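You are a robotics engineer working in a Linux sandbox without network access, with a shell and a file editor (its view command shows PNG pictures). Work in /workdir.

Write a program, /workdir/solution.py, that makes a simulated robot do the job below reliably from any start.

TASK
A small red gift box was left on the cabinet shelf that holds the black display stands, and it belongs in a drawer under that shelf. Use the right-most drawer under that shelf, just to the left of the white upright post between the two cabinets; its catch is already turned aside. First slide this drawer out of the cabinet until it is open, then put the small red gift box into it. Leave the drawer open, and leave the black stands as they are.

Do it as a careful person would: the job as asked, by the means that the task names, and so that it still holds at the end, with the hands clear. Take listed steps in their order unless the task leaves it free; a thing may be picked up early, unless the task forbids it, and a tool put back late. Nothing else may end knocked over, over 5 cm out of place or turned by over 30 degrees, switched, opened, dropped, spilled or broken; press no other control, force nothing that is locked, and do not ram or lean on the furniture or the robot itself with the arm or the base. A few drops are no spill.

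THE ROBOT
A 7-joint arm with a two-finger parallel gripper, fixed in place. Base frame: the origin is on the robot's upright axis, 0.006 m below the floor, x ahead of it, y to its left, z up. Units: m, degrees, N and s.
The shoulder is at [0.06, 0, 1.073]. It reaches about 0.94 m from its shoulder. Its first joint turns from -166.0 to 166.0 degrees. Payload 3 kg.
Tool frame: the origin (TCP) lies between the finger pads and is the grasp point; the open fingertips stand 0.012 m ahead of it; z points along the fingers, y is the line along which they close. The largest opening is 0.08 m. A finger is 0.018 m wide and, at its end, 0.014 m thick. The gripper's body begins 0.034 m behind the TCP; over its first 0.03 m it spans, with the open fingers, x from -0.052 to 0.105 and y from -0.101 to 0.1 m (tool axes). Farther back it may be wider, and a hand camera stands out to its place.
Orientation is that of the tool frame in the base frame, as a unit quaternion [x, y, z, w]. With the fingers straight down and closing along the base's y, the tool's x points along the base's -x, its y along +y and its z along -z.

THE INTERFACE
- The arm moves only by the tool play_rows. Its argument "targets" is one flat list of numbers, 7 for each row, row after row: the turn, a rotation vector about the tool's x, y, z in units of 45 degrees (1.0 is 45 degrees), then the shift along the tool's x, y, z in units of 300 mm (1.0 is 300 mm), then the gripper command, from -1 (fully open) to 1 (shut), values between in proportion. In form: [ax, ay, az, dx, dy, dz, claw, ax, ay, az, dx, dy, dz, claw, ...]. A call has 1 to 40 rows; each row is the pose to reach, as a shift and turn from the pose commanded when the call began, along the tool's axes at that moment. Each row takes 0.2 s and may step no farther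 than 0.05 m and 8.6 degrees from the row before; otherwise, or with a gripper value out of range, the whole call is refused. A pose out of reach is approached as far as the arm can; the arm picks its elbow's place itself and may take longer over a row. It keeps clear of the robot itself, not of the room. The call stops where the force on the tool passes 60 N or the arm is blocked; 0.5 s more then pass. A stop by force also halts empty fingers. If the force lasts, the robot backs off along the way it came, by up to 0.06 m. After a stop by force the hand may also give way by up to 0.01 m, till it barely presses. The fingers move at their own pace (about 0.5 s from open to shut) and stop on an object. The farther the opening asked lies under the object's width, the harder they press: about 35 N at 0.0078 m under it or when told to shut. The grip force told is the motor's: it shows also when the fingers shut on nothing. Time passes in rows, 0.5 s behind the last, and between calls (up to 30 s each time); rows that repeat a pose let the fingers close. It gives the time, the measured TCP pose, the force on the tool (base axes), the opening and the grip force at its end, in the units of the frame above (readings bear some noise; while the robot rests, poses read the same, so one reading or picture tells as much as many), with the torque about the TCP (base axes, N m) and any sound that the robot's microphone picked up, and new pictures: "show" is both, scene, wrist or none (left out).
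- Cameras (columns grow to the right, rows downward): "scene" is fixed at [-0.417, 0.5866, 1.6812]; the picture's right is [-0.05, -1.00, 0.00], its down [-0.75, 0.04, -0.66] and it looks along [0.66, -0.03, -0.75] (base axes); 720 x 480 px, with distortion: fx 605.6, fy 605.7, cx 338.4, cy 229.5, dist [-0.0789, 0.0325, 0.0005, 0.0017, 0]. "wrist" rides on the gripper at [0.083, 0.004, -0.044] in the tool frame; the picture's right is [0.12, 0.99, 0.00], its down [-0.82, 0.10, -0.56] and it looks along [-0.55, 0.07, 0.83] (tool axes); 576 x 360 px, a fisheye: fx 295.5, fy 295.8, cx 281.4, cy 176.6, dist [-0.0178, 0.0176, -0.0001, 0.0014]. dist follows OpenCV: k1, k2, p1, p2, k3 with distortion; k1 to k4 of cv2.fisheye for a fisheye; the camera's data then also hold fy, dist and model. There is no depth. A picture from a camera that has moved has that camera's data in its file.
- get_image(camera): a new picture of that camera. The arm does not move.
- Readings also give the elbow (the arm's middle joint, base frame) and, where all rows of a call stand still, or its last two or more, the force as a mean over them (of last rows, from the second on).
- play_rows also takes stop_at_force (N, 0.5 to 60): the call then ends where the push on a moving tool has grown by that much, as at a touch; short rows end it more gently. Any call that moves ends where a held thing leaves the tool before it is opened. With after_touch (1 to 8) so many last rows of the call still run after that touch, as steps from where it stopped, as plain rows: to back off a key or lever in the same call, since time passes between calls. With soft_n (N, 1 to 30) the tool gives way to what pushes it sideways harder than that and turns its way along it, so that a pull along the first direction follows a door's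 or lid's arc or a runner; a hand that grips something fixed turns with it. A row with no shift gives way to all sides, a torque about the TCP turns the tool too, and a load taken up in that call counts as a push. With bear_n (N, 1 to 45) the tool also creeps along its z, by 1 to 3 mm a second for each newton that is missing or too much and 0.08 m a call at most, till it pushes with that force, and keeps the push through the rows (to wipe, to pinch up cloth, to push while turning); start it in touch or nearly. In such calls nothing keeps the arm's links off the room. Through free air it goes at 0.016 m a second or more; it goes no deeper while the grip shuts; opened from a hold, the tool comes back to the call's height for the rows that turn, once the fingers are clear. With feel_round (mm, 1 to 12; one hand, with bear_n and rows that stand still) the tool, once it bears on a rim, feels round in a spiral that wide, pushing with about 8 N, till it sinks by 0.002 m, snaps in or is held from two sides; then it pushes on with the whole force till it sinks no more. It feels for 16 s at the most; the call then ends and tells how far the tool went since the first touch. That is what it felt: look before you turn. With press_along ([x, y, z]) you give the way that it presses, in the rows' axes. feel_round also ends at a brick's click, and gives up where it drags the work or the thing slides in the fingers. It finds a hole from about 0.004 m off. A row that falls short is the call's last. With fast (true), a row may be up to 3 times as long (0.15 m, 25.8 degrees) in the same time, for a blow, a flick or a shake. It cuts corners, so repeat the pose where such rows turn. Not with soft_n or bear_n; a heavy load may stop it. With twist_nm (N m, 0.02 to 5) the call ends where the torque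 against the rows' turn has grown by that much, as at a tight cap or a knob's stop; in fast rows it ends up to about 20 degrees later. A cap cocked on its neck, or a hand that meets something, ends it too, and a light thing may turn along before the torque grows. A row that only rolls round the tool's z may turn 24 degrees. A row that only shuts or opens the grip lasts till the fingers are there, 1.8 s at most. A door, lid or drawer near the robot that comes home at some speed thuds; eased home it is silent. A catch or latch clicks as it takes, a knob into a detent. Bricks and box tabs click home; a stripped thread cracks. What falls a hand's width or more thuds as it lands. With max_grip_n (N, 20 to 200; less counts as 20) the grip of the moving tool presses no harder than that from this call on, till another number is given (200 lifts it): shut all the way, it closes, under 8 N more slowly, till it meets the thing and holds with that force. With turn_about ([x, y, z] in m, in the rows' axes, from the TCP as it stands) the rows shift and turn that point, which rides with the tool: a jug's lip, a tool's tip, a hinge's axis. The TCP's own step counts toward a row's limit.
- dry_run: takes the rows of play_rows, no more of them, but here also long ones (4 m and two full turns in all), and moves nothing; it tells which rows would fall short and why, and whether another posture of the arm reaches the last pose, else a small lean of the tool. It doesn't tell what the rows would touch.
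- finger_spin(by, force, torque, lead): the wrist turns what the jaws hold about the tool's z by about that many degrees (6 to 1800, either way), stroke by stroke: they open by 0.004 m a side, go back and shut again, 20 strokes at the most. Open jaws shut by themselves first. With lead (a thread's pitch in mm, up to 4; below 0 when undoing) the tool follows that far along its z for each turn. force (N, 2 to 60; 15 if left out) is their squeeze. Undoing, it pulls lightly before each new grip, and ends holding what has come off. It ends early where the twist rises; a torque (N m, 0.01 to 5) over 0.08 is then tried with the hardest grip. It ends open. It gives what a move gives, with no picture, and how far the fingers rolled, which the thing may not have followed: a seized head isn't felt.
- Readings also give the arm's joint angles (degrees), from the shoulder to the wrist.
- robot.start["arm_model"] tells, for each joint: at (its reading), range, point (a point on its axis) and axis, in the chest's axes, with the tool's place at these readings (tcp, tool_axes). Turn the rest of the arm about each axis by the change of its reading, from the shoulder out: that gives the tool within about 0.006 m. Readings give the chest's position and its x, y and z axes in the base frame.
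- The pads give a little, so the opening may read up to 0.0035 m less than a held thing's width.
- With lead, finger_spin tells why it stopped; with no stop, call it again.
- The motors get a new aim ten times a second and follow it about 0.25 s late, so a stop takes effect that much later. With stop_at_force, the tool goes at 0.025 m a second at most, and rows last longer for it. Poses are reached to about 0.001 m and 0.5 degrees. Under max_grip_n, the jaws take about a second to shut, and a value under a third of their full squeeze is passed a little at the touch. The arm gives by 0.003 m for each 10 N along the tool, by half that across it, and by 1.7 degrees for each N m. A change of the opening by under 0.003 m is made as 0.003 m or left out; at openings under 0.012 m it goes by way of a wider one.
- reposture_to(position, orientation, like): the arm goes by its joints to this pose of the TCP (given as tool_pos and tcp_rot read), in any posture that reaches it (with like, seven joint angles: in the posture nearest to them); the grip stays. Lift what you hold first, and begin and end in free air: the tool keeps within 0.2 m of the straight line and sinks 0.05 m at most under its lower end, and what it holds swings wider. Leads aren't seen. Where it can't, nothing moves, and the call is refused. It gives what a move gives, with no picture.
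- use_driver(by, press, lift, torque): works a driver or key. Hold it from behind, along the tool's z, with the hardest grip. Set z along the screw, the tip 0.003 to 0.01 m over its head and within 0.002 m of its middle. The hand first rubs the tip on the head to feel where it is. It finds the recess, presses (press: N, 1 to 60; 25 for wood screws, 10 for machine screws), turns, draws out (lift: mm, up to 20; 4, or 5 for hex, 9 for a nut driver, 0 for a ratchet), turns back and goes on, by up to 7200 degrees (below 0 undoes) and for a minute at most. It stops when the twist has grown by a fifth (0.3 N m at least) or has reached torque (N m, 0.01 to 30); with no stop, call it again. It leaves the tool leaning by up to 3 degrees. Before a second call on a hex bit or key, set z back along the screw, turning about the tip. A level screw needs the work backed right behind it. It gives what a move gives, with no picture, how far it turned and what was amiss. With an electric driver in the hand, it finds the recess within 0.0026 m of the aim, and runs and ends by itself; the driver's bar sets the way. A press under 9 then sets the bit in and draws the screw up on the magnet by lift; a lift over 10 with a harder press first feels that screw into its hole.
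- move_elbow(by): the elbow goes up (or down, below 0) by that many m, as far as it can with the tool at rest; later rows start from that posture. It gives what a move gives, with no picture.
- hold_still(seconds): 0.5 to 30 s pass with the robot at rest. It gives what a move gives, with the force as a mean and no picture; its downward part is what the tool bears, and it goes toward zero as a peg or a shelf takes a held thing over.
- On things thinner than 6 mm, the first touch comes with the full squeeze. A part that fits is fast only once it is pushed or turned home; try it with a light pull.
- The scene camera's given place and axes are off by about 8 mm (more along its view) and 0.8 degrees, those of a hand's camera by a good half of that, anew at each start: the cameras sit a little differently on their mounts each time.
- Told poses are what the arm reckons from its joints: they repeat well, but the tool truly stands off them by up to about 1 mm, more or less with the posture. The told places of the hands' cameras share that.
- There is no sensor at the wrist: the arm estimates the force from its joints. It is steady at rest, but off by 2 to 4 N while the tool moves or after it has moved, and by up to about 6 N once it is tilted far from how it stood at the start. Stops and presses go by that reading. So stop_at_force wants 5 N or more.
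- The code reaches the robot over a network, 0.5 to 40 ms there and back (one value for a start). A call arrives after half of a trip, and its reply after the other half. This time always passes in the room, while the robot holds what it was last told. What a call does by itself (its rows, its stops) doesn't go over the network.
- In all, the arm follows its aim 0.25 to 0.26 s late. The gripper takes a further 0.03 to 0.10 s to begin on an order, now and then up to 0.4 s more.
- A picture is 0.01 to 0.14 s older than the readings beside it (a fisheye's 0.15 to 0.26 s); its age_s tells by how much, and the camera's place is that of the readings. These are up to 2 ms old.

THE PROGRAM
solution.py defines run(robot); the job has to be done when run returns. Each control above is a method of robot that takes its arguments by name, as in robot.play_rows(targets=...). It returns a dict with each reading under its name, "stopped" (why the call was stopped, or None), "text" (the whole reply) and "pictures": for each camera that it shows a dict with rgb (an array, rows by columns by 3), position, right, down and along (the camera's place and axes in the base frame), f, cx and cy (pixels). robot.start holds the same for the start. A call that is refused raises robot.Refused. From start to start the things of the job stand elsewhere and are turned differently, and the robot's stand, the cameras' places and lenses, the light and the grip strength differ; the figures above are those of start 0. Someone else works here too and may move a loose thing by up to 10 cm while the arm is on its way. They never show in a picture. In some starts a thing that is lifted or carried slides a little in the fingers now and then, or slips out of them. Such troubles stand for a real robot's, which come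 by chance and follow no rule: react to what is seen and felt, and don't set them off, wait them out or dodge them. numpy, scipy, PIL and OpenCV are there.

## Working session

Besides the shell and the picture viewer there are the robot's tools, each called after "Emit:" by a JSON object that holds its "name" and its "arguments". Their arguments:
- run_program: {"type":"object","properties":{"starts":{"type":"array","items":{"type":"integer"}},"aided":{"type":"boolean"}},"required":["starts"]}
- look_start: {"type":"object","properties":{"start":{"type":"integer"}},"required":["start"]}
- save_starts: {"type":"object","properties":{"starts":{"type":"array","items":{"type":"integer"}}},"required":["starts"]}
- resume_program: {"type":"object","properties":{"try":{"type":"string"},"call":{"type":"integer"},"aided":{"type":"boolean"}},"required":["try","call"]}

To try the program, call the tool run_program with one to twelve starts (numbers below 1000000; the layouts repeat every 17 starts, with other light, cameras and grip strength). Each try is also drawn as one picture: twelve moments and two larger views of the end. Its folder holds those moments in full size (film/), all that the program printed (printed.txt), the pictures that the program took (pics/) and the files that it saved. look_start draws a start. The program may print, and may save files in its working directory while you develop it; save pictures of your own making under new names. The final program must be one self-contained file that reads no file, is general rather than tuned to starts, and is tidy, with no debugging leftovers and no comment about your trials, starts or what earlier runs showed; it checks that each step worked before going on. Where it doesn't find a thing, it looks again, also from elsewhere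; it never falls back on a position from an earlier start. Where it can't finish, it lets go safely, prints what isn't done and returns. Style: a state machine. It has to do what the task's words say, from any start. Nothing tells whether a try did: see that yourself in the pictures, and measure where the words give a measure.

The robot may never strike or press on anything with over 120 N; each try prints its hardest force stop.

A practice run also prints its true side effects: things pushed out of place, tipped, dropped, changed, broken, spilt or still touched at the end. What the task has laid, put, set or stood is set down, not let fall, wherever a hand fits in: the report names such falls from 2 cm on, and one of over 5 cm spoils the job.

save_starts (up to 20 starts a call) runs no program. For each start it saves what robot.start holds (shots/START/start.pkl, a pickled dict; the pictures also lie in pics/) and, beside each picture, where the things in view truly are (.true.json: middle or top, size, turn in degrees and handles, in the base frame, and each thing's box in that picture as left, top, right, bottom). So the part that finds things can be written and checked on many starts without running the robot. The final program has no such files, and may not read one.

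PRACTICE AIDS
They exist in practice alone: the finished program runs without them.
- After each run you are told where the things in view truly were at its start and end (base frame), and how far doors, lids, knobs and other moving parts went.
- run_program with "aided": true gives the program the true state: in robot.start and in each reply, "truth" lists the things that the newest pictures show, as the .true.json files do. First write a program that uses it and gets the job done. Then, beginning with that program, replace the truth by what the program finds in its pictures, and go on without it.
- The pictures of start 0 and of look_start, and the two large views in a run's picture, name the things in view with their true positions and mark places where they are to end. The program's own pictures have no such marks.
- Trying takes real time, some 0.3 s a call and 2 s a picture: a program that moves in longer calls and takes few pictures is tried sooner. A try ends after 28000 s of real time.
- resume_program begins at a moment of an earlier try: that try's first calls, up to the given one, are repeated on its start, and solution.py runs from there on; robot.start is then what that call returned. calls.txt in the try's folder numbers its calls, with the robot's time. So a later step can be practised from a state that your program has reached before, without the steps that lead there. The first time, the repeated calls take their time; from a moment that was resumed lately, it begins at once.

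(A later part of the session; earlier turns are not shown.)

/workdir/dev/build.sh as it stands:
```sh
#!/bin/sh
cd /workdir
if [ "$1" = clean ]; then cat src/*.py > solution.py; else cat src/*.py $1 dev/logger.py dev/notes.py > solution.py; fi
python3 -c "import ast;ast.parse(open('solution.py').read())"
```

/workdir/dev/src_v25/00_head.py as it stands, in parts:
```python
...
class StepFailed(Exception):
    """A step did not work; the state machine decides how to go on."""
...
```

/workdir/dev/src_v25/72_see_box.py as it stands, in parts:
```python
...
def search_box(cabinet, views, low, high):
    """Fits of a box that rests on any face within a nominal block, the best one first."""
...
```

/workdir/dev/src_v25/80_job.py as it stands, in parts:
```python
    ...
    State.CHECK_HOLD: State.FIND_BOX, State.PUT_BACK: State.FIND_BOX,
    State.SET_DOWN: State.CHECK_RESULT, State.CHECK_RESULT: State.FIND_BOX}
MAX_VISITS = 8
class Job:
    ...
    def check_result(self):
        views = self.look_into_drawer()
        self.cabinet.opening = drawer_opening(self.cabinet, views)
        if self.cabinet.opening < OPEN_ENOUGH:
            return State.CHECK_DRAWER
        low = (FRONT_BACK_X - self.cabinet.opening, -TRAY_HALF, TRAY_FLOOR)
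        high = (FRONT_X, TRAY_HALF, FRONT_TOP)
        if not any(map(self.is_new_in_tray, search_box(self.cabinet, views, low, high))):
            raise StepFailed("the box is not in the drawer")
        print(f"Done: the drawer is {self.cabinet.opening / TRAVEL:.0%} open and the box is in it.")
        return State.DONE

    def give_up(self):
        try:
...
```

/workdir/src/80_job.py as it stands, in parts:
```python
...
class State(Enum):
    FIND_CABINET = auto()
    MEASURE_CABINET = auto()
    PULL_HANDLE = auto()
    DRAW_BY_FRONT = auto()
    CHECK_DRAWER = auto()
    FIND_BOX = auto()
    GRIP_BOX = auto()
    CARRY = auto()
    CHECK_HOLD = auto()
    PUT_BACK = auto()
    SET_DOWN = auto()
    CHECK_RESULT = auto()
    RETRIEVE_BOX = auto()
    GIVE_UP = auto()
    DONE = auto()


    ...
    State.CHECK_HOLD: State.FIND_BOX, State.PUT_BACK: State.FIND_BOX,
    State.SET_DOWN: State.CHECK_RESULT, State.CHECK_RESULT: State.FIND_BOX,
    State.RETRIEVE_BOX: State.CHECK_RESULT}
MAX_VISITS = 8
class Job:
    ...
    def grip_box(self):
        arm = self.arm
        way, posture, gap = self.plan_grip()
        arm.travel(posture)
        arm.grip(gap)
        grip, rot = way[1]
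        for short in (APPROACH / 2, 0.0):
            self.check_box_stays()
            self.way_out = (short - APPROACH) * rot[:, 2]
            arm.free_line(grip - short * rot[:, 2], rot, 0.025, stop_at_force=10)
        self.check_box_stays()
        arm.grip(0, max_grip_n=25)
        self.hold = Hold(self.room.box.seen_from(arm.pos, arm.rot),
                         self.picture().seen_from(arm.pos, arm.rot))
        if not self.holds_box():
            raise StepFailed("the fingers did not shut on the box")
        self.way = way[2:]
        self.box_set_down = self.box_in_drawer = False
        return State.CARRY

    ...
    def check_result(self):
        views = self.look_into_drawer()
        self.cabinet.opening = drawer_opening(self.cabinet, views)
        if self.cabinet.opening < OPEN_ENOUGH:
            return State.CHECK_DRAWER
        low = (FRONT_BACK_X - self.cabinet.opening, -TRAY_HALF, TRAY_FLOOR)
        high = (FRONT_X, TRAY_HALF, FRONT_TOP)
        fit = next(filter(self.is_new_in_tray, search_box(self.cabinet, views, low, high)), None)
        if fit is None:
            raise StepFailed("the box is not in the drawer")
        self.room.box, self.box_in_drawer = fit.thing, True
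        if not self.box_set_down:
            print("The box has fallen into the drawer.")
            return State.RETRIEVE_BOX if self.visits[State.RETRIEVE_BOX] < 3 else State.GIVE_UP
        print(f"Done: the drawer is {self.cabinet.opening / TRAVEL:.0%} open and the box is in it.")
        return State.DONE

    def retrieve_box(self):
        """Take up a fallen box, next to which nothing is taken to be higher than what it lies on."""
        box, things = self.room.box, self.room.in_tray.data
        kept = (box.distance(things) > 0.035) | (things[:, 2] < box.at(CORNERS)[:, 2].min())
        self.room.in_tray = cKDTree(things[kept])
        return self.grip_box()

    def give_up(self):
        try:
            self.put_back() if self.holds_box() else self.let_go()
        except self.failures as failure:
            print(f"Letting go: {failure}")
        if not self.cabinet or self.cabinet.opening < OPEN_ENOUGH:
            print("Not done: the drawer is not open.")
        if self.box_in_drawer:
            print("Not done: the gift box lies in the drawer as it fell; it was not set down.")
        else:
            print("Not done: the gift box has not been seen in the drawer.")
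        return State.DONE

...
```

```bash
cd /workdir && python3 - <<'E'
p='src/80_job.py'
s=open(p).read()
s=s.replace("    RETRIEVE_BOX = auto()\n","")
s=s.replace("""State.CHECK_RESULT: State.FIND_BOX,
    State.RETRIEVE_BOX: State.CHECK_RESULT}""","""State.CHECK_RESULT: State.FIND_BOX}""")
old=s[s.index("        fit = next(filter(self.is_new_in_tray"):s.index("        print(f\"Done: the drawer")]
new='''        if not any(map(self.is_new_in_tray, search_box(self.cabinet, views, low, high))):
            raise StepFailed("the box is not in the drawer")
        self.box_in_drawer = True
        if not self.box_set_down:
            return State.GIVE_UP
'''
s=s.replace(old,new)
old=s[s.index("    def retrieve_box(self):"):s.index("    def give_up(self):")]
s=s.replace(old,"")
open(p,'w').write(s)
E
diff -r src dev/src_v25; cat src/00_head.py src/60_arm.py
```

```text
diff -r src/80_job.py dev/src_v25/80_job.py
53d52
<         self.box_set_down = self.box_in_drawer = False
177d175
<         self.box_set_down = self.box_in_drawer = False
214d211
<         self.box_set_down = True
226,228d222
<         self.box_in_drawer = True
<         if not self.box_set_down:
<             return State.GIVE_UP
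239,242c233
<         if self.box_in_drawer:
<             print("Not done: the gift box lies in the drawer as it fell; it was not set down.")
<         else:
<             print("Not done: the gift box has not been seen in the drawer.")
---
>         print("Not done: the gift box has not been seen in the drawer.")
"""Open the right-most drawer of the short cabinet and put the red gift box into it.

The cabinet frame has its origin in the handle of the shut drawer, x into the cabinet,
y to the left and z up. Cabinet measures are nominal: they are multiplied by the scale
that the cameras find. Lengths are in metres and angles in degrees unless noted.
"""
import itertools
from collections import Counter
from contextlib import suppress
from dataclasses import dataclass, replace
from enum import Enum, auto
from functools import cached_property

import cv2
import numpy as np
from scipy.spatial import cKDTree
from scipy.spatial.transform import Rotation

UP = np.array([0.0, 0.0, 1.0])


class StepFailed(Exception):
    """A step did not work; the state machine decides how to go on."""


def unit(v):
    v = np.asarray(v, float)
    return v / np.maximum(np.linalg.norm(v, axis=-1, keepdims=True), 1e-12)


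def turn(axes, *degrees):
    """Rotation matrix from Euler angles."""
    angles = degrees if len(degrees) > 1 else degrees[0]
    return Rotation.from_euler(axes, angles, degrees=True).as_matrix()


def tool_axes(yaw, pitch, roll=0.0):
    """Tool pointing along yaw and down by pitch; at roll 0 the camera is under the hand."""
    level = np.array([[0.0, 0.0, 1.0], [0.0, 1.0, 0.0], [-1.0, 0.0, 0.0]])
    return turn("ZY", yaw, pitch) @ level @ turn("z", roll)


def grid(*ranges):
    return np.array(list(itertools.product(*ranges)), float)


def columns(rows):
    return [np.array(column) for column in zip(*rows)]


def robust_step(misses, priors, x, width):
    """A Gauss-Newton step on x in which misses far beyond width count for little."""
    def residuals(x):
        return np.r_[misses(x) / (2 * width), priors(x)]

    now, count = residuals(x), len(misses(x))
    jacobian = np.array([(residuals(x + 1e-4 * e) - now) / 1e-4 for e in np.eye(len(x))])
    step, weights = np.zeros(len(x)), np.ones(len(now))
    for leniency in (2, 1.5, 1, 0.7, 0.5, 0.5, 0.5):
        weights[:count] = 1 / (1 + ((now + step @ jacobian)[:count] / leniency) ** 2)
        step = -np.linalg.solve(jacobian * weights @ jacobian.T, jacobian @ (weights * now))
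    return x + step


# ------------------------------------------------------------------------------- motion

class Arm:
    """The robot's controls in terms of base-frame poses, with its latest readings."""

    ROW_S, ROW_DEGREES, MAX_ROWS = 0.2, 5.0, 40

    def __init__(self, robot, planner):
        self.robot, self.planner = robot, planner
        self._read(robot.start)
        self.claw = 1 - 2 * min(self.gap / OPEN, 1)

    def _read(self, reply):
        self.pos = np.array(reply["tool_pos"])
        self.rot = Rotation.from_quat(reply["tcp_rot"]).as_matrix()
        self.q = np.radians(reply["joint angles"])
        self.gap, self.squeeze = reply["finger_gap"], reply["gripper_force"]
        return reply

    def _rows(self, swing, shift, fractions, **options):
        targets = [float(value) for t in fractions
                   for value in (*(t * swing / 45), *(t * shift / 0.3), self.claw)]
        return self._read(self.robot.play_rows(targets=targets, **options))

    def rest(self, rows=1, **options):
        return self._rows(np.zeros(3), np.zeros(3), [0] * rows, **options)

    def grip(self, gap, **options):
        self.claw = float(np.clip(1 - 2 * gap / OPEN, -1, 1))
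        self.rest(3, **options)

    def picture(self, camera="wrist"):
        """A picture taken at rest, so that it agrees with the readings."""
        return View.of(self.rest(show=camera), camera)

    def line(self, pos, rot=None, speed=0.1, **options):
        """Move the tool straight; returns why the robot stopped early, or None."""
        rot = self.rot if rot is None else rot
        for _ in range(4):
            shift = self.rot.T @ (pos - self.pos)
            swing = Rotation.from_matrix(self.rot.T @ rot).as_rotvec(degrees=True)
            rows = int(max(np.linalg.norm(shift) / (speed * self.ROW_S),
                           np.linalg.norm(swing) / self.ROW_DEGREES)) + 1
            fractions = np.arange(1, rows + 1)[:self.MAX_ROWS] / rows
            stopped = self._rows(swing, shift, fractions, **options)["stopped"]
            if stopped or rows <= self.MAX_ROWS:
                return stopped
        return "the tool does not arrive"

    def free_line(self, pos, rot=None, speed=0.1, **options):
        """A straight move on which nothing should be met."""
        stopped = self.line(pos, rot, speed, **options)
        if stopped:
            raise StepFailed(f"a move was stopped: {stopped}")

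    def travel(self, q_goal):
        """Go to a posture with an empty hand; where the arm strays from its route, plan anew."""
        goal, goal_rot, _ = self.planner.model.body(q_goal[None])
        for _ in range(5):
            if self.planner.link_room(self.q[None]).min() < -0.5 * LINK_MARGIN:
                self.ease_off()
            for corner in self.planner.route(self.q, q_goal, hand_spheres(self.gap)):
                if not self._reposture(corner):
                    break
            if self.is_at(goal[0], goal_rot[0], 0.012):
                return
        raise StepFailed("the arm does not follow its route")

    def ease_off(self):
        """Move gently away from what is close, if anything is."""
        spheres = hand_spheres(self.gap)
        if self.planner.clearances(self.q[None], spheres).min() < TRANSIT_EXTRA:
            shift = self.planner.way_into_the_open(self.q, spheres)
            self.line(self.pos + shift, speed=0.025, stop_at_force=10)

    def is_at(self, pos, rot, tolerance):
        return np.linalg.norm(pos - self.pos) < tolerance and np.allclose(rot, self.rot, atol=0.04)

    def _reposture(self, q, splits=3):
        """Move straight in joint space, by halves if need be; tells whether the links arrived."""
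        model = self.planner.model
        if np.abs(q - self.q).max() < np.radians(70):
            pos, rot, links = model.body(q[None])
            with suppress(self.robot.Refused):
                reply = self._read(self.robot.reposture_to(
                    position=pos[0].tolist(), like=np.degrees(q).tolist(),
                    orientation=Rotation.from_matrix(rot[0]).as_quat().tolist()))
                if reply["stopped"]:
                    raise StepFailed(f"a move was stopped: {reply['stopped']}")
                return np.linalg.norm(model.body(self.q[None])[2] - links, axis=-1).max() < 0.04
        return (splits > 0 and self._reposture((self.q + q) / 2, splits - 1)
                and self._reposture(q, splits - 1))
```

```bash
cd /workdir && python3 - <<'E'
p='src/80_job.py'
s=open(p).read()
s=s.replace("""        self.way = way[2:]
        self.box_set_down = self.box_in_drawer = False
""","""        self.way, self.box_set_down = way[2:], False
""")
open(p,'w').write(s)
E
sh dev/build.sh clean && awk 'length>100{print FILENAME": "FNR}' solution.py; grep -n -i -E "LOG\b|_pk|truth|pickle|open\(|imwrite|np\.save|np\.load|trial|start [0-9]" solution.py; python3 -m pyflakes solution.py 2>&1 | head; python3 -c "import solution; print('ok')"; wc -l solution.py; cp solution.py dev/solution_v27.py; rm -rf dev/src_v27; cp -r src dev/src_v27; diff solution.py dev/solution_v25.py
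```

```text
547:    def way_into_the_open(self, q, spheres):
847:            shift = self.planner.way_into_the_open(self.q, spheres)
910:        levels.append(np.log(sample(view.light, pixels) + 10))
1128:    down, right = np.gradient(np.log(view.smooth + 20), axis=(0, 1))
1192:    sharp = np.abs(cv2.Sobel(np.log(images[0] + np.float32(20)), -1, 1, 0)).max(2) > 0.3
1217:        return np.diff(np.log(sample(view.smooth, view.project(points)) + 2))
python3.13: No module named pyflakes
ok
1607 solution.py
1287d1286
<         self.box_set_down = self.box_in_drawer = False
1410c1409
<         self.way, self.box_set_down = way[2:], False
---
>         self.way = way[2:]
1447d1445
<         self.box_set_down = True
1459,1461d1456
<         self.box_in_drawer = True
<         if not self.box_set_down:
<             return State.GIVE_UP
1472,1475c1467
<         if self.box_in_drawer:
<             print("Not done: the gift box lies in the drawer as it fell; it was not set down.")
<         else:
<             print("Not done: the gift box has not been seen in the drawer.")
---
>         print("Not done: the gift box has not been seen in the drawer.")
```

Emit:
{"name": "run_program", "arguments": {"starts": [162,163,164,165,166,167,168,169,170,171,172,173]}}

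```text
start 162: the program ran to its end; ended at 119 s after 70 calls; force stops 0; side effects: none; picture: runs/027_start162/film.png
truly, at the start (base frame, m): short cabinet fourth drawer middle [0.245, 0.716, 0.839], slid to 0.0 (shut 0.0, open 0.24); gift box middle [0.1, 0.611, 1.016], turned 150.0 degrees; plate easel middle [0.241, 0.733, 1.322], turned -6.0 degrees; brass wall plate middle [0.24, 0.728, 1.368], turned -6.0 degrees; short cabinet fourth drawer catch middle [0.293, 0.594, 0.947], turned to 90.0 degrees (shut 0.0, open 90.0); display stand middle [0.197, 0.694, 1.009], turned 3.0 degrees; display stand middle [0.019, 0.685, 1.009], turned 3.0 degrees; short cabinet third drawer catch middle [-0.03, 0.572, 0.907], turned to -0.0 degrees (shut 0.0, open 90.0)
truly, at the end (base frame, m): short cabinet fourth drawer middle [0.261, 0.478, 0.839], slid to 0.2393 (shut 0.0, open 0.24); gift box middle [0.318, 0.501, 0.854], turned 126.0 degrees; short cabinet fourth drawer top [0.259, 0.501, 0.806], turned 4.0 degrees; short cabinet fourth drawer catch middle [0.293, 0.594, 0.947], turned to 90.0 degrees (shut 0.0, open 90.0); leather purse middle [0.205, 0.535, 0.845], turned 6.0 degrees; display stand middle [0.197, 0.694, 1.009], turned 3.0 degrees; leather purse middle [0.212, 0.434, 0.814], turned 4.0 degrees; leather purse middle [0.204, 0.532, 0.829], turned 5.0 degrees; leather purse middle [0.206, 0.533, 0.814], turned 5.0 degrees; plate easel middle [0.241, 0.733, 1.322], turned -6.0 degrees; display stand middle [0.019, 0.685, 1.009], turned 3.0 degrees; short cabinet third drawer catch middle [-0.03, 0.572, 0.907], turned to -0.0 degrees (shut 0.0, open 90.0); display stand middle [0.194, 0.78, 1.009], turned 4.0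 degrees; brass wall plate middle [0.24, 0.728, 1.368], turned -6.0 degrees; bag of wadding middle [0.492, 0.687, 0.998]; display stand middle [0.016, 0.771, 1.009], turned 4.0 degrees
truly, parts that move: short cabinet fourth drawer slides from 0 (shut) to 240 (open) mm: 0 at the start, 0 to 240.4 on the way, 239.3 at the end; short cabinet fourth drawer catch turns from 0 (shut) to 90 (open) degrees: 90 at the start, 90 to 90 on the way, 90 at the end; short cabinet third drawer catch turns from 0 (shut) to 90 (open) degrees: -0 at the start, -0 to -0 on the way, -0 at the end; short cabinet third drawer slides from 0 (shut) to 240 (open) mm: 0 at the start, 0 to 0 on the way, 0 at the end; long cabinet first drawer catch turns from 0 (shut) to 90 (open) degrees: -0 at the start, -0 to -0 on the way, -0 at the end; long cabinet first drawer slides from 0 (shut) to 240 (open) mm: 0 at the start, 0 to 0 on the way, 0 at the end
Done: the drawer is 99% open and the box is in it.

start 163: the program ran to its end; ended at 110 s after 67 calls; force stops 0; side effects: none; picture: runs/027_start163/film.png
truly, at the start (base frame, m): short cabinet fourth drawer middle [0.418, 0.783, 0.846], slid to 0.0 (shut 0.0, open 0.237); gift box middle [0.303, 0.768, 1.02], turned 171.0 degrees; long cabinet first glass door middle [0.782, 0.314, 1.246], slid to -0.0 (shut 0.0, open 0.739); bag of wadding middle [0.561, 0.583, 1.003]; long cabinet first drawer catch middle [0.566, 0.47, 0.913], turned to -0.0 degrees (shut 0.0, open 90.0); picture frame middle [0.704, 0.604, 1.261], turned -43.0 degrees; picture frame middle [0.703, 0.606, 1.292], turned -43.0 degrees; picture frame middle [0.704, 0.607, 1.271], turned -44.0 degrees; picture frame middle [0.706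, 0.606, 1.281], turned -44.0 degrees; picture frame middle [0.705, 0.605, 1.312], turned -44.0 degrees; picture frame middle [0.707, 0.606, 1.302], turned -44.0 degrees; picture frame middle [0.706, 0.607, 1.323], turned -43.0 degrees; picture frame middle [0.707, 0.606, 1.333], turned -43.0 degrees
truly, at the end (base frame, m): short cabinet fourth drawer middle [0.255, 0.612, 0.846], slid to 0.2359 (shut 0.0, open 0.237); gift box middle [0.308, 0.599, 0.86], turned 91.0 degrees; short cabinet fourth drawer top [0.271, 0.629, 0.813], turned -44.0 degrees; short cabinet fourth drawer catch middle [0.361, 0.666, 0.952], turned to 90.0 degrees (shut 0.0, open 90.0); leather purse middle [0.26, 0.691, 0.852], turned -42.0 degrees; display stand middle [0.421, 0.75, 1.008], turned -40.0 degrees; leather purse middle [0.191, 0.619, 0.821], turned -44.0 degrees; leather purse middle [0.257, 0.689, 0.836], turned -42.0 degrees; display stand middle [0.298, 0.875, 1.008], turned -45.0 degrees; leather purse middle [0.259, 0.689, 0.821], turned -43.0 degrees; plate easel middle [0.427, 0.797, 1.322], turned -54.0 degrees; short cabinet third drawer catch middle [0.131, 0.887, 0.913], turned to -0.0 degrees (shut 0.0, open 90.0); brass wall plate middle [0.423, 0.794, 1.367], turned -54.0 degrees; bag of wadding middle [0.561, 0.583, 1.003]; display stand middle [0.487, 0.814, 1.008], turned -45.0 degrees; display stand middle [0.356, 0.942, 1.008], turned -47.0 degrees
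truly, parts that move: short cabinet fourth drawer slides from 0 (shut) to 237 (open) mm: 0 at the start, 0 to 236.8 on the way, 235.9 at the end; long cabinet first glass door slides from 0 (shut) to 739 (open) mm: -0 at the start, -0 to -0 on the way, -0 at the end; long cabinet first drawer catch turns from 0 (shut) to 90 (open) degrees: -0 at the start, -0 to -0 on the way, -0 at the end; short cabinet fourth drawer catch turns from 0 (shut) to 90 (open) degrees: 90 at the start, 90 to 90 on the way, 90 at the end; short cabinet third drawer catch turns from 0 (shut) to 90 (open) degrees: -0 at the start, -0 to -0 on the way, -0 at the end; short cabinet third drawer slides from 0 (shut) to 237 (open) mm: 0 at the start, 0 to 0 on the way, 0 at the end; long cabinet first drawer slides from 0 (shut) to 237 (open) mm: 0 at the start, 0 to 0 on the way, 0 at the end
Done: the drawer is 99% open and the box is in it.

start 164: the program ran to its end; ended at 122 s after 69 calls; force stops 0; side effects: none; picture: runs/027_start164/film.png
truly, at the start (base frame, m): short cabinet fourth drawer middle [0.34, 0.733, 0.923], slid to 0.0 (shut 0.0, open 0.261); gift box middle [0.24, 0.687, 1.115], turned -161.0 degrees; short cabinet fourth drawer catch middle [0.29, 0.599, 1.04], turned to 90.0 degrees (shut 0.0, open 90.0)
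truly, at the end (base frame, m): short cabinet fourth drawer middle [0.18, 0.529, 0.923], slid to 0.2596 (shut 0.0, open 0.261); gift box middle [0.233, 0.51, 0.939], turned -171.0 degrees; short cabinet fourth drawer top [0.196, 0.549, 0.887], turned -38.0 degrees; short cabinet fourth drawer catch middle [0.29, 0.599, 1.04], turned to 90.0 degrees (shut 0.0, open 90.0); leather purse middle [0.177, 0.616, 0.93], turned -36.0 degrees; leather purse middle [0.109, 0.529, 0.895], turned -38.0 degrees; display stand middle [0.342, 0.705, 1.106], turned -39.0 degrees; leather purse middle [0.174, 0.614, 0.913], turned -36.0 degrees; display stand middle [0.191, 0.819, 1.106], turned -32.0 degrees; leather purse middle [0.176, 0.613, 0.895], turned -37.0 degrees; plate easel middle [0.349, 0.75, 1.448], turned -48.0 degrees; short cabinet third drawer catch middle [0.014, 0.816, 0.997], turned to -0.0 degrees (shut 0.0, open 90.0); brass wall plate middle [0.345, 0.746, 1.498], turned -48.0 degrees; bag of wadding middle [0.519, 0.53, 1.096]; display stand middle [0.402, 0.777, 1.106], turned -38.0 degrees
truly, parts that move: short cabinet fourth drawer slides from 0 (shut) to 261 (open) mm: 0 at the start, 0 to 261.1 on the way, 259.6 at the end; short cabinet fourth drawer catch turns from 0 (shut) to 90 (open) degrees: 90 at the start, 90 to 90 on the way, 90 at the end; short cabinet third drawer catch turns from 0 (shut) to 90 (open) degrees: -0 at the start, -0 to -0 on the way, -0 at the end; short cabinet third drawer slides from 0 (shut) to 261 (open) mm: 0 at the start, 0 to 0 on the way, 0 at the end; long cabinet first drawer catch turns from 0 (shut) to 90 (open) degrees: -0 at the start, -0 to -0 on the way, -0 at the end; long cabinet first drawer slides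 from 0 (shut) to 261 (open) mm: 0 at the start, 0 to 0 on the way, 0 at the end
Done: the drawer is 100% open and the box is in it.

start 165: the program ran to its end; ended at 114 s after 72 calls; force stops 0; side effects: none; picture: runs/027_start165/film.png
truly, at the start (base frame, m): short cabinet fourth drawer middle [0.586, 0.545, 0.841], slid to 0.0 (shut 0.0, open 0.237); gift box middle [0.429, 0.604, 1.014], turned -46.0 degrees; short cabinet fourth drawer catch middle [0.522, 0.432, 0.948], turned to 90.0 degrees (shut 0.0, open 90.0); bag of wadding middle [0.718, 0.337, 0.999]; long cabinet first drawer catch middle [0.717, 0.223, 0.909], turned to -0.0 degrees (shut 0.0, open 90.0); plate easel middle [0.596, 0.558, 1.318], turned -57.0 degrees
truly, at the end (base frame, m): short cabinet fourth drawer middle [0.414, 0.384, 0.841], slid to 0.2357 (shut 0.0, open 0.237); gift box middle [0.463, 0.354, 0.856], turned -97.0 degrees; short cabinet fourth drawer top [0.431, 0.4, 0.808], turned -47.0 degrees; short cabinet fourth drawer catch middle [0.522, 0.432, 0.948], turned to 90.0 degrees (shut 0.0, open 90.0); leather purse middle [0.423, 0.463, 0.848], turned -45.0 degrees; leather purse middle [0.35, 0.394, 0.816], turned -47.0 degrees; leather purse middle [0.42, 0.461, 0.832], turned -45.0 degrees; leather purse middle [0.422, 0.461, 0.816], turned -46.0 degrees; display stand middle [0.582, 0.555, 1.005], turned -48.0 degrees; plate easel middle [0.596, 0.558, 1.318], turned -57.0 degrees; short cabinet third drawer catch middle [0.305, 0.665, 0.909], turned to -0.0 degrees (shut 0.0, open 90.0); display stand middle [0.464, 0.686, 1.005], turned -48.0 degrees; bag of wadding middle [0.718, 0.337, 0.999]; brass wall plate middle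 [0.592, 0.556, 1.364], turned -57.0 degrees; display stand middle [0.646, 0.616, 1.005], turned -50.0 degrees; display stand middle [0.529, 0.744, 1.005], turned -51.0 degrees
truly, parts that move: short cabinet fourth drawer slides from 0 (shut) to 237 (open) mm: 0 at the start, 0 to 237.3 on the way, 235.7 at the end; short cabinet fourth drawer catch turns from 0 (shut) to 90 (open) degrees: 90 at the start, 90 to 90 on the way, 90 at the end; long cabinet first drawer catch turns from 0 (shut) to 90 (open) degrees: -0 at the start, -0 to -0 on the way, -0 at the end; short cabinet third drawer catch turns from 0 (shut) to 90 (open) degrees: -0 at the start, -0 to -0 on the way, -0 at the end; short cabinet third drawer slides from 0 (shut) to 237 (open) mm: 0 at the start, 0 to 0 on the way, 0 at the end; long cabinet first drawer slides from 0 (shut) to 237 (open) mm: 0 at the start, 0 to 0 on the way, 0 at the end
Done: the drawer is 99% open and the box is in it.

start 166: the program ran to its end; ended at 116 s after 71 calls; force stops 0; side effects: none; picture: runs/027_start166/film.png
truly, at the start (base frame, m): short cabinet fourth drawer middle [0.213, 0.832, 0.836], slid to 0.0 (shut 0.0, open 0.234); gift box middle [0.133, 0.797, 1.008], turned 103.0 degrees
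truly, at the end (base frame, m): short cabinet fourth drawer middle [0.064, 0.652, 0.836], slid to 0.2337 (shut 0.0, open 0.234); gift box middle [0.129, 0.644, 0.85], turned 90.0 degrees; short cabinet fourth drawer top [0.079, 0.67, 0.804], turned -40.0 degrees; short cabinet fourth drawer catch middle [0.165, 0.713, 0.941], turned to 90.0 degrees (shut 0.0, open 90.0); leather purse middle [0.063, 0.73, 0.842], turned -38.0 degrees; leather purse middle [0.0, 0.654, 0.811], turned -40.0 degrees; leather purse middle [0.06, 0.729, 0.827], turned -38.0 degrees; leather purse middle [0.063, 0.728, 0.811], turned -39.0 degrees; display stand middle [0.205, 0.837, 0.999], turned -44.0 degrees; plate easel middle [0.222, 0.846, 1.306], turned -50.0 degrees; display stand middle [0.073, 0.948, 0.999], turned -43.0 degrees; short cabinet third drawer catch middle [-0.077, 0.915, 0.902], turned to -0.0 degrees (shut 0.0, open 90.0); bag of wadding middle [0.368, 0.645, 0.991]; brass wall plate middle [0.218, 0.843, 1.352], turned -50.0 degrees; display stand middle [0.257, 0.906, 0.999], turned -39.0 degrees; display stand middle [0.136, 1.011, 0.999], turned -37.0 degrees
truly, parts that move: short cabinet fourth drawer slides from 0 (shut) to 234 (open) mm: 0 at the start, 0 to 234.1 on the way, 233.7 at the end; short cabinet fourth drawer catch turns from 0 (shut) to 90 (open) degrees: 90 at the start, 90 to 90 on the way, 90 at the end; short cabinet third drawer catch turns from 0 (shut) to 90 (open) degrees: -0 at the start, -0 to -0 on the way, -0 at the end; short cabinet third drawer slides from 0 (shut) to 234 (open) mm: 0 at the start, 0 to 0 on the way, 0 at the end; long cabinet first drawer catch turns from 0 (shut) to 90 (open) degrees: -0 at the start, -0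 to -0 on the way, -0 at the end; long cabinet first drawer slides from 0 (shut) to 234 (open) mm: 0 at the start, 0 to 0 on the way, 0 at the end
Done: the drawer is 100% open and the box is in it.

start 167: the program ran to its end; ended at 109 s after 71 calls; force stops 0; side effects: none; picture: runs/027_start167/film.png
truly, at the start (base frame, m): short cabinet fourth drawer middle [0.774, 0.23, 0.829], slid to 0.0 (shut 0.0, open 0.236); gift box middle [0.713, 0.385, 1.001], turned -82.0 degrees; short cabinet fourth drawer catch middle [0.648, 0.197, 0.935], turned to 90.0 degrees (shut 0.0, open 90.0)
truly, at the end (base frame, m): short cabinet fourth drawer middle [0.539, 0.242, 0.829], slid to 0.2349 (shut 0.0, open 0.236); gift box middle [0.551, 0.196, 0.843], turned -143.0 degrees; short cabinet fourth drawer top [0.562, 0.24, 0.796], turned -93.0 degrees; short cabinet fourth drawer catch middle [0.648, 0.197, 0.935], turned to 90.0 degrees (shut 0.0, open 90.0); leather purse middle [0.601, 0.289, 0.835], turned -91.0 degrees; leather purse middle [0.502, 0.294, 0.804], turned -93.0 degrees; leather purse middle [0.598, 0.291, 0.819], turned -91.0 degrees; leather purse middle [0.599, 0.288, 0.804], turned -92.0 degrees; display stand middle [0.782, 0.235, 0.995], turned -89.0 degrees; plate easel middle [0.79, 0.232, 1.303], turned -103.0 degrees; short cabinet third drawer catch middle [0.665, 0.514, 0.896], turned to -0.0 degrees (shut 0.0, open 90.0); display stand middle [0.798, 0.414, 0.995], turned -94.0 degrees; brass wall plate middle [0.786, 0.233, 1.349], turned -103.0 degrees; bag of wadding middle [0.716, -0.008, 0.985]; display stand middle [0.878, 0.23, 0.995], turned -93.0 degrees; display stand middle [0.883, 0.406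, 0.995], turned -93.0 degrees
truly, parts that move: short cabinet fourth drawer slides from 0 (shut) to 236 (open) mm: 0 at the start, 0 to 236.1 on the way, 234.9 at the end; short cabinet fourth drawer catch turns from 0 (shut) to 90 (open) degrees: 90 at the start, 90 to 90 on the way, 90 at the end; short cabinet third drawer catch turns from 0 (shut) to 90 (open) degrees: -0 at the start, -0 to -0 on the way, -0 at the end; short cabinet third drawer slides from 0 (shut) to 236 (open) mm: 0 at the start, 0 to 0 on the way, 0 at the end; long cabinet first drawer catch turns from 0 (shut) to 90 (open) degrees: -0 at the start, -0 to -0 on the way, -0 at the end; long cabinet first drawer slides from 0 (shut) to 236 (open) mm: 0 at the start, 0 to 0 on the way, 0 at the end
Done: the drawer is 99% open and the box is in it.

start 168: the program ran to its end; ended at 124 s after 82 calls; force stops 0; side effects: red box was dropped, not set down; gift box was let fall 19 cm into its place; picture: runs/027_start168/film.png
truly, at the start (base frame, m): short cabinet fourth drawer middle [0.477, 0.641, 0.921], slid to 0.0 (shut 0.0, open 0.261); gift box middle [0.365, 0.642, 1.111], turned 26.0 degrees; long cabinet first glass door middle [0.829, 0.089, 1.363], slid to -0.0 (shut 0.0, open 0.815); long cabinet second glass door middle [0.848, 0.046, 1.363], slid to 0.8025 (shut 0.0, open 0.825); bag of wadding middle [0.614, 0.407, 1.094]; picture frame middle [0.773, 0.416, 1.378], turned -48.0 degrees; picture frame middle [0.772, 0.417, 1.413], turned -48.0 degrees; picture frame middle [0.774, 0.419, 1.39], turned -49.0 degrees; picture frame middle [0.775, 0.417, 1.401], turned -49.0 degrees; picture frame middle [0.775, 0.416, 1.435], turned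 -49.0 degrees; picture frame middle [0.777, 0.417, 1.424], turned -49.0 degrees; picture frame middle [0.776, 0.418, 1.447], turned -49.0 degrees; long cabinet first drawer catch middle [0.608, 0.282, 0.995], turned to -0.0 degrees (shut 0.0, open 90.0)
truly, at the end (base frame, m): short cabinet fourth drawer middle [0.281, 0.47, 0.921], slid to 0.2603 (shut 0.0, open 0.261); gift box middle [0.206, 0.494, 0.923], turned 110.0 degrees; short cabinet fourth drawer top [0.3, 0.487, 0.885], turned -49.0 degrees; short cabinet fourth drawer catch middle [0.403, 0.519, 1.038], turned to 90.0 degrees (shut 0.0, open 90.0); leather purse middle [0.294, 0.556, 0.928], turned -47.0 degrees; leather purse middle [0.211, 0.483, 0.893], turned -49.0 degrees; leather purse middle [0.291, 0.555, 0.911], turned -48.0 degrees; display stand middle [0.478, 0.608, 1.101], turned -50.0 degrees; leather purse middle [0.293, 0.554, 0.893], turned -48.0 degrees; display stand middle [0.353, 0.756, 1.101], turned -50.0 degrees; plate easel middle [0.489, 0.655, 1.446], turned -59.0 degrees; short cabinet third drawer catch middle [0.172, 0.784, 0.995], turned to -0.0 degrees (shut 0.0, open 90.0); brass wall plate middle [0.484, 0.652, 1.496], turned -59.0 degrees; bag of wadding middle [0.614, 0.407, 1.094]; display stand middle [0.552, 0.675, 1.101], turned -47.0 degrees
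truly, parts that move: short cabinet fourth drawer slides from 0 (shut) to 261 (open) mm: 0 at the start, 0 to 261.1 on the way, 260.3 at the end; long cabinet first glass door slides from 0 (shut) to 815 (open) mm: -0 at the start, -0 to -0 on the way, -0 at the end; long cabinet second glass door slides from 0 (shut) to 825 (open) mm: 802.5 at the start, 802.5 to 802.5 on the way, 802.5 at the end; long cabinet first drawer catch turns from 0 (shut) to 90 (open) degrees: -0 at the start, -0 to -0 on the way, -0 at the end; short cabinet fourth drawer catch turns from 0 (shut) to 90 (open) degrees: 90 at the start, 90 to 90 on the way, 90 at the end; short cabinet third drawer catch turns from 0 (shut) to 90 (open) degrees: -0 at the start, -0 to -0 on the way, -0 at the end; short cabinet third drawer slides from 0 (shut) to 261 (open) mm: 0 at the start, 0 to 0 on the way, 0 at the end; long cabinet first drawer slides from 0 (shut) to 261 (open) mm: 0 at the start, 0 to 0 on the way, 0 at the end
The box has slid in the fingers.
PUT_BACK: a move was stopped: stopped in row 3: the held thing left the tool; the commanded pose is now the measured one
FIND_BOX: no red box is on the shelf
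Not done: the gift box lies in the drawer as it fell; it was not set down.

start 169: the program ran to its end; ended at 104 s after 65 calls; force stops 0; side effects: none; picture: runs/027_start169/film.png
truly, at the start (base frame, m): short cabinet fourth drawer middle [0.892, -0.374, 0.821], slid to 0.0 (shut 0.0, open 0.233); gift box middle [0.784, -0.214, 0.992], turned 18.0 degrees; short cabinet second glass door middle [0.747, 0.186, 1.214], slid to 0.4283 (shut 0.0, open 0.465); short cabinet first glass door middle [0.724, 0.288, 1.214], slid to 0.0 (shut 0.0, open 0.512); short cabinet second drawer catch middle [0.714, 0.159, 0.887], turned to -0.0 degrees (shut 0.0, open 90.0); print box middle [0.932, 0.068, 1.335], turned -84.0 degrees; display stand middle [0.839, 0.141, 0.982], turned -77.0 degrees; display stand middle [0.863, -0.022, 0.982], turned -71.0 degrees; short cabinet third drawer catch middle [0.743, -0.114, 0.887], turned to -0.0 degrees (shut 0.0, open 90.0)
truly, at the end (base frame, m): short cabinet fourth drawer middle [0.661, -0.398, 0.821], slid to 0.2327 (shut 0.0, open 0.233); gift box middle [0.709, -0.44, 0.835], turned -2.0 degrees; short cabinet fourth drawer top [0.684, -0.396, 0.789], turned -84.0 degrees; short cabinet fourth drawer catch middle [0.776, -0.425, 0.925], turned to 90.0 degrees (shut 0.0, open 90.0); leather purse middle [0.714, -0.342, 0.827], turned -82.0 degrees; leather purse middle [0.617, -0.353, 0.796], turned -84.0 degrees; leather purse middle [0.711, -0.342, 0.812], turned -82.0 degrees; display stand middle [0.888, -0.368, 0.982], turned -95.0 degrees; leather purse middle [0.713, -0.343, 0.796], turned -83.0 degrees; plate easel middle [0.908, -0.369, 1.288], turned -94.0 degrees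; display stand middle [0.878, -0.189, 0.982], turned -79.0 degrees; short cabinet third drawer catch middle [0.743, -0.114, 0.887], turned to -0.0 degrees (shut 0.0, open 90.0); brass wall plate middle [0.904, -0.369, 1.333], turned -94.0 degrees; bag of wadding middle [0.873, -0.614, 0.975]; display stand middle [0.985, -0.358, 0.982], turned -87.0 degrees; display stand middle [0.968, -0.183, 0.982], turned -78.0 degrees
truly, parts that move: short cabinet fourth drawer slides from 0 (shut) to 233 (open) mm: 0 at the start, 0 to 232.7 on the way, 232.7 at the end; short cabinet second glass door slides from 0 (shut) to 465 (open) mm: 428.3 at the start, 428.3 to 428.3 on the way, 428.3 at the end; short cabinet first glass door slides from 0 (shut) to 512 (open) mm: 0 at the start, 0 to 0 on the way, 0 at the end; short cabinet second drawer catch turns from 0 (shut) to 90 (open) degrees: -0 at the start, -0 to -0 on the way, -0 at the end; short cabinet third drawer catch turns from 0 (shut) to 90 (open) degrees: -0 at the start, -0 to -0 on the way, -0 at the end; short cabinet fourth drawer catch turns from 0 (shut) to 90 (open) degrees: 90 at the start, 90 to 90 on the way, 90 at the end; short cabinet third drawer slides from 0 (shut) to 233 (open) mm: 0 at the start, 0 to 0 on the way, 0 at the end; long cabinet first drawer catch turns from 0 (shut) to 90 (open) degrees: -0 at the start, -0 to -0 on the way, -0 at the end
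Done: the drawer is 100% open and the box is in it.

start 170: the program ran to its end; ended at 174 s after 106 calls; force stops 0; side effects: none; picture: runs/027_start170/film.png
truly, at the start (base frame, m): short cabinet fourth drawer middle [0.244, 0.738, 0.826], slid to 0.0 (shut 0.0, open 0.232); gift box middle [0.115, 0.796, 0.995], turned 40.0 degrees; bag of wadding middle [0.37, 0.533, 0.98]; long cabinet first drawer catch middle [0.367, 0.422, 0.892], turned to -0.0 degrees (shut 0.0, open 90.0); picture frame middle [0.511, 0.544, 1.232], turned -47.0 degrees; picture frame middle [0.511, 0.547, 1.243], turned -48.0 degrees; picture frame middle [0.513, 0.545, 1.253], turned -48.0 degrees; picture frame middle [0.51, 0.545, 1.263], turned -47.0 degrees; long cabinet first glass door middle [0.567, 0.255, 1.218], slid to -0.0 (shut 0.0, open 0.724); picture frame middle [0.514, 0.545, 1.273], turned -48.0 degrees; picture frame middle [0.513, 0.544, 1.283], turned -48.0 degrees; film roll middle [0.537, 0.57, 1.147], turned -50.0 degrees; picture frame middle [0.513, 0.546, 1.293], turned -47.0 degrees; picture frame middle [0.514, 0.546, 1.304], turned -47.0 degrees; long cabinet second glass door middle [0.571, 0.232, 1.218], slid to 0.7334 (shut 0.0, open 0.733); roll cradle middle [0.54, 0.572, 1.025], turned -50.0 degrees
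truly, at the end (base frame, m): short cabinet fourth drawer middle [0.073, 0.583, 0.826], slid to 0.2314 (shut 0.0, open 0.232); gift box middle [0.124, 0.56, 0.84], turned -6.0 degrees; short cabinet fourth drawer top [0.09, 0.598, 0.794], turned -48.0 degrees; short cabinet fourth drawer catch middle [0.18, 0.628, 0.93], turned to 90.0 degrees (shut 0.0, open 90.0); leather purse middle [0.083, 0.659, 0.832], turned -46.0 degrees; leather purse middle [0.01, 0.594, 0.801], turned -48.0 degrees; leather purse middle [0.08, 0.658, 0.817], turned -46.0 degrees; leather purse middle [0.082, 0.658, 0.801], turned -47.0 degrees; plate easel middle [0.254, 0.751, 1.292], turned -58.0 degrees; display stand middle [0.259, 0.765, 0.991], turned -49.0 degrees; polish bottle middle [0.018, 0.896, 1.0], turned -93.0 degrees; short cabinet third drawer catch middle [-0.03, 0.86, 0.892], turned to -0.0 degrees (shut 0.0, open 90.0); display stand middle [0.145, 0.895, 0.991], turned -49.0 degrees; bag of wadding middle [0.37, 0.533, 0.98]; brass wall plate middle [0.25, 0.749, 1.337], turned -58.0 degrees; display stand middle [0.323, 0.819, 0.991], turned -48.0 degrees
truly, parts that move: short cabinet fourth drawer slides from 0 (shut) to 232 (open) mm: 0 at the start, 0 to 232.1 on the way, 231.4 at the end; long cabinet first drawer catch turns from 0 (shut) to 90 (open) degrees: -0 at the start, -0 to -0 on the way, -0 at the end; long cabinet first glass door slides from 0 (shut) to 724 (open) mm: -0 at the start, -0 to -0 on the way, -0 at the end; long cabinet second glass door slides from 0 (shut) to 733 (open) mm: 733.4 at the start, 733.4 to 733.4 on the way, 733.4 at the end; short cabinet fourth drawer catch turns from 0 (shut) to 90 (open) degrees: 90 at the start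, 90 to 90 on the way, 90 at the end; short cabinet third drawer catch turns from 0 (shut) to 90 (open) degrees: -0 at the start, -0 to -0 on the way, -0 at the end; short cabinet third drawer slides from 0 (shut) to 232 (open) mm: 0 at the start, 0 to 0 on the way, 0 at the end; long cabinet first drawer slides from 0 (shut) to 232 (open) mm: 0 at the start, 0 to 0 on the way, 0 at the end
CARRY: the box has left the fingers
Done: the drawer is 100% open and the box is in it.

start 171: the program ran to its end; ended at 137 s after 84 calls; force stops 0; side effects: none; picture: runs/027_start171/film.png
truly, at the start (base frame, m): short cabinet fourth drawer middle [0.6, 0.473, 0.945], slid to 0.0 (shut 0.0, open 0.27); gift box middle [0.381, 0.552, 1.144], turned 9.0 degrees; short cabinet fourth drawer catch middle [0.529, 0.343, 1.066], turned to 90.0 degrees (shut 0.0, open 90.0); bag of wadding middle [0.754, 0.238, 1.124]
truly, at the end (base frame, m): short cabinet fourth drawer middle [0.405, 0.286, 0.945], slid to 0.2698 (shut 0.0, open 0.27); gift box middle [0.471, 0.243, 0.961], turned 41.0 degrees; short cabinet fourth drawer top [0.425, 0.304, 0.907], turned -46.0 degrees; short cabinet fourth drawer catch middle [0.529, 0.343, 1.066], turned to 90.0 degrees (shut 0.0, open 90.0); leather purse middle [0.415, 0.375, 0.952], turned -44.0 degrees; leather purse middle [0.333, 0.296, 0.916], turned -46.0 degrees; display stand middle [0.537, 0.502, 1.134], turned -45.0 degrees; leather purse middle [0.411, 0.373, 0.934], turned -45.0 degrees; copper tumbler middle [0.644, 0.4, 1.133], turned 94.0 degrees; leather purse middle [0.414, 0.373, 0.916], turned -45.0 degrees; plate easel middle [0.611, 0.488, 1.487], turned -56.0 degrees;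 short cabinet third drawer catch middle [0.278, 0.605, 1.021], turned to -0.0 degrees (shut 0.0, open 90.0); display stand middle [0.404, 0.65, 1.134], turned -47.0 degrees
truly, parts that move: short cabinet fourth drawer slides from 0 (shut) to 270 (open) mm: 0 at the start, 0 to 269.9 on the way, 269.8 at the end; short cabinet fourth drawer catch turns from 0 (shut) to 90 (open) degrees: 90 at the start, 90 to 90 on the way, 90 at the end; short cabinet third drawer catch turns from 0 (shut) to 90 (open) degrees: -0 at the start, -0 to -0 on the way, -0 at the end; short cabinet third drawer slides from 0 (shut) to 270 (open) mm: 0 at the start, 0 to 0 on the way, 0 at the end; long cabinet first drawer catch turns from 0 (shut) to 90 (open) degrees: -0 at the start, -0 to -0 on the way, -0 at the end; long cabinet first drawer slides from 0 (shut) to 270 (open) mm: 0 at the start, 0 to 0 on the way, 0 at the end
Done: the drawer is 100% open and the box is in it.

start 172: the program ran to its end; ended at 241 s after 161 calls; force stops 0; side effects: none; picture: runs/027_start172/film.png
truly, at the start (base frame, m): short cabinet fourth drawer middle [0.491, -0.631, 0.841], slid to 0.0 (shut 0.0, open 0.24); gift box middle [0.52, -0.441, 1.019], turned 54.0 degrees; plate easel middle [0.505, -0.641, 1.323], turned -146.0 degrees; short cabinet fourth drawer catch middle [0.375, -0.568, 0.949], turned to 90.0 degrees (shut 0.0, open 90.0); display stand middle [0.513, -0.569, 1.009], turned -139.0 degrees; brass wall plate middle [0.502, -0.637, 1.369], turned -146.0 degrees; display stand middle [0.652, -0.453, 1.009], turned -137.0 degrees; short cabinet third drawer catch middle [0.608, -0.344, 0.909], turned to -0.0 degrees (shut 0.0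, open 90.0); display stand middle [0.573, -0.645, 1.009], turned -137.0 degrees
truly, at the end (base frame, m): short cabinet fourth drawer middle [0.325, -0.459, 0.841], slid to 0.2386 (shut 0.0, open 0.24); gift box middle [0.302, -0.508, 0.855], turned -4.0 degrees; short cabinet fourth drawer top [0.342, -0.476, 0.807], turned -136.0 degrees; short cabinet fourth drawer catch middle [0.375, -0.568, 0.949], turned to 90.0 degrees (shut 0.0, open 90.0); leather purse middle [0.405, -0.467, 0.847], turned -134.0 degrees; display stand middle [0.513, -0.569, 1.009], turned -139.0 degrees; leather purse middle [0.334, -0.394, 0.815], turned -136.0 degrees; leather purse middle [0.403, -0.464, 0.831], turned -134.0 degrees; leather purse middle [0.403, -0.466, 0.815], turned -135.0 degrees; plate easel middle [0.505, -0.641, 1.323], turned -146.0 degrees; short cabinet third drawer catch middle [0.608, -0.344, 0.909], turned to -0.0 degrees (shut 0.0, open 90.0); display stand middle [0.652, -0.453, 1.009], turned -137.0 degrees; display stand middle [0.573, -0.645, 1.009], turned -137.0 degrees; bag of wadding middle [0.283, -0.767, 1.0]; brass wall plate middle [0.502, -0.637, 1.369], turned -146.0 degrees; display stand middle [0.71, -0.517, 1.009], turned -136.0 degrees
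truly, parts that move: short cabinet fourth drawer slides from 0 (shut) to 240 (open) mm: 0 at the start, 0 to 239.8 on the way, 238.6 at the end; short cabinet fourth drawer catch turns from 0 (shut) to 90 (open) degrees: 90 at the start, 90 to 90 on the way, 90 at the end; short cabinet third drawer catch turns from 0 (shut) to 90 (open) degrees: -0 at the start, -0 to -0 on the way, -0 at the end; short cabinet third drawer slides from 0 (shut) to 240 (open) mm: 0 at the start, 0 to 0 on the way, 0 at the end; long cabinet first drawer catch turns from 0 (shut) to 90 (open) degrees: -0 at the start, -0 to -0 on the way, -0 at the end; long cabinet first drawer slides from 0 (shut) to 240 (open) mm: 0 at the start, 0 to 0 on the way, 0 at the end
The box has slid in the fingers.
The box has slid in the fingers.
CARRY: a move was stopped: stopped in row 3: the held thing left the tool; the commanded pose is now the measured one
Done: the drawer is 99% open and the box is in it.

start 173: the program ran to its end; ended at 105 s after 66 calls; force stops 0; side effects: none; picture: runs/027_start173/film.png
truly, at the start (base frame, m): short cabinet fourth drawer middle [0.362, 0.787, 0.823], slid to 0.0 (shut 0.0, open 0.23); gift box middle [0.268, 0.756, 0.992], turned -157.0 degrees
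truly, at the end (base frame, m): short cabinet fourth drawer middle [0.199, 0.627, 0.823], slid to 0.2285 (shut 0.0, open 0.23); gift box middle [0.251, 0.612, 0.837], turned -178.0 degrees; short cabinet fourth drawer top [0.215, 0.643, 0.79], turned -46.0 degrees; short cabinet fourth drawer catch middle [0.303, 0.676, 0.926], turned to 90.0 degrees (shut 0.0, open 90.0); leather purse middle [0.206, 0.703, 0.828], turned -43.0 degrees; leather purse middle [0.137, 0.635, 0.798], turned -45.0 degrees; leather purse middle [0.203, 0.702, 0.813], turned -44.0 degrees; display stand middle [0.378, 0.74, 0.981], turned -46.0 degrees; leather purse middle [0.205, 0.702, 0.798], turned -44.0 degrees; display stand middle [0.257, 0.872, 0.981], turned -47.0 degrees; plate easel middle [0.372, 0.8, 1.285], turned -56.0 degrees; short cabinet third drawer catch middle [0.086, 0.897, 0.888], turned to -0.0 degrees (shut 0.0, open 90.0); bag of wadding middle [0.495, 0.588, 0.975]; display stand middle [0.438, 0.804, 0.981], turned -44.0 degrees; brass wall plate middle [0.368, 0.798, 1.329], turned -56.0 degrees; display stand middle [0.319, 0.931, 0.981], turned -49.0 degrees
truly, parts that move: short cabinet fourth drawer slides from 0 (shut) to 230 (open) mm: 0 at the start, 0 to 230.3 on the way, 228.5 at the end; short cabinet fourth drawer catch turns from 0 (shut) to 90 (open) degrees: 90 at the start, 90 to 90 on the way, 90 at the end; short cabinet third drawer catch turns from 0 (shut) to 90 (open) degrees: -0 at the start, -0 to -0 on the way, -0 at the end; short cabinet third drawer slides from 0 (shut) to 230 (open) mm: 0 at the start, 0 to 0 on the way, 0 at the end; long cabinet first drawer catch turns from 0 (shut) to 90 (open) degrees: -0 at the start,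 -0 to -0 on the way, -0 at the end; long cabinet first drawer slides from 0 (shut) to 230 (open) mm: 0 at the start, 0 to 0 on the way, 0 at the end
Done: the drawer is 99% open and the box is in it.
```

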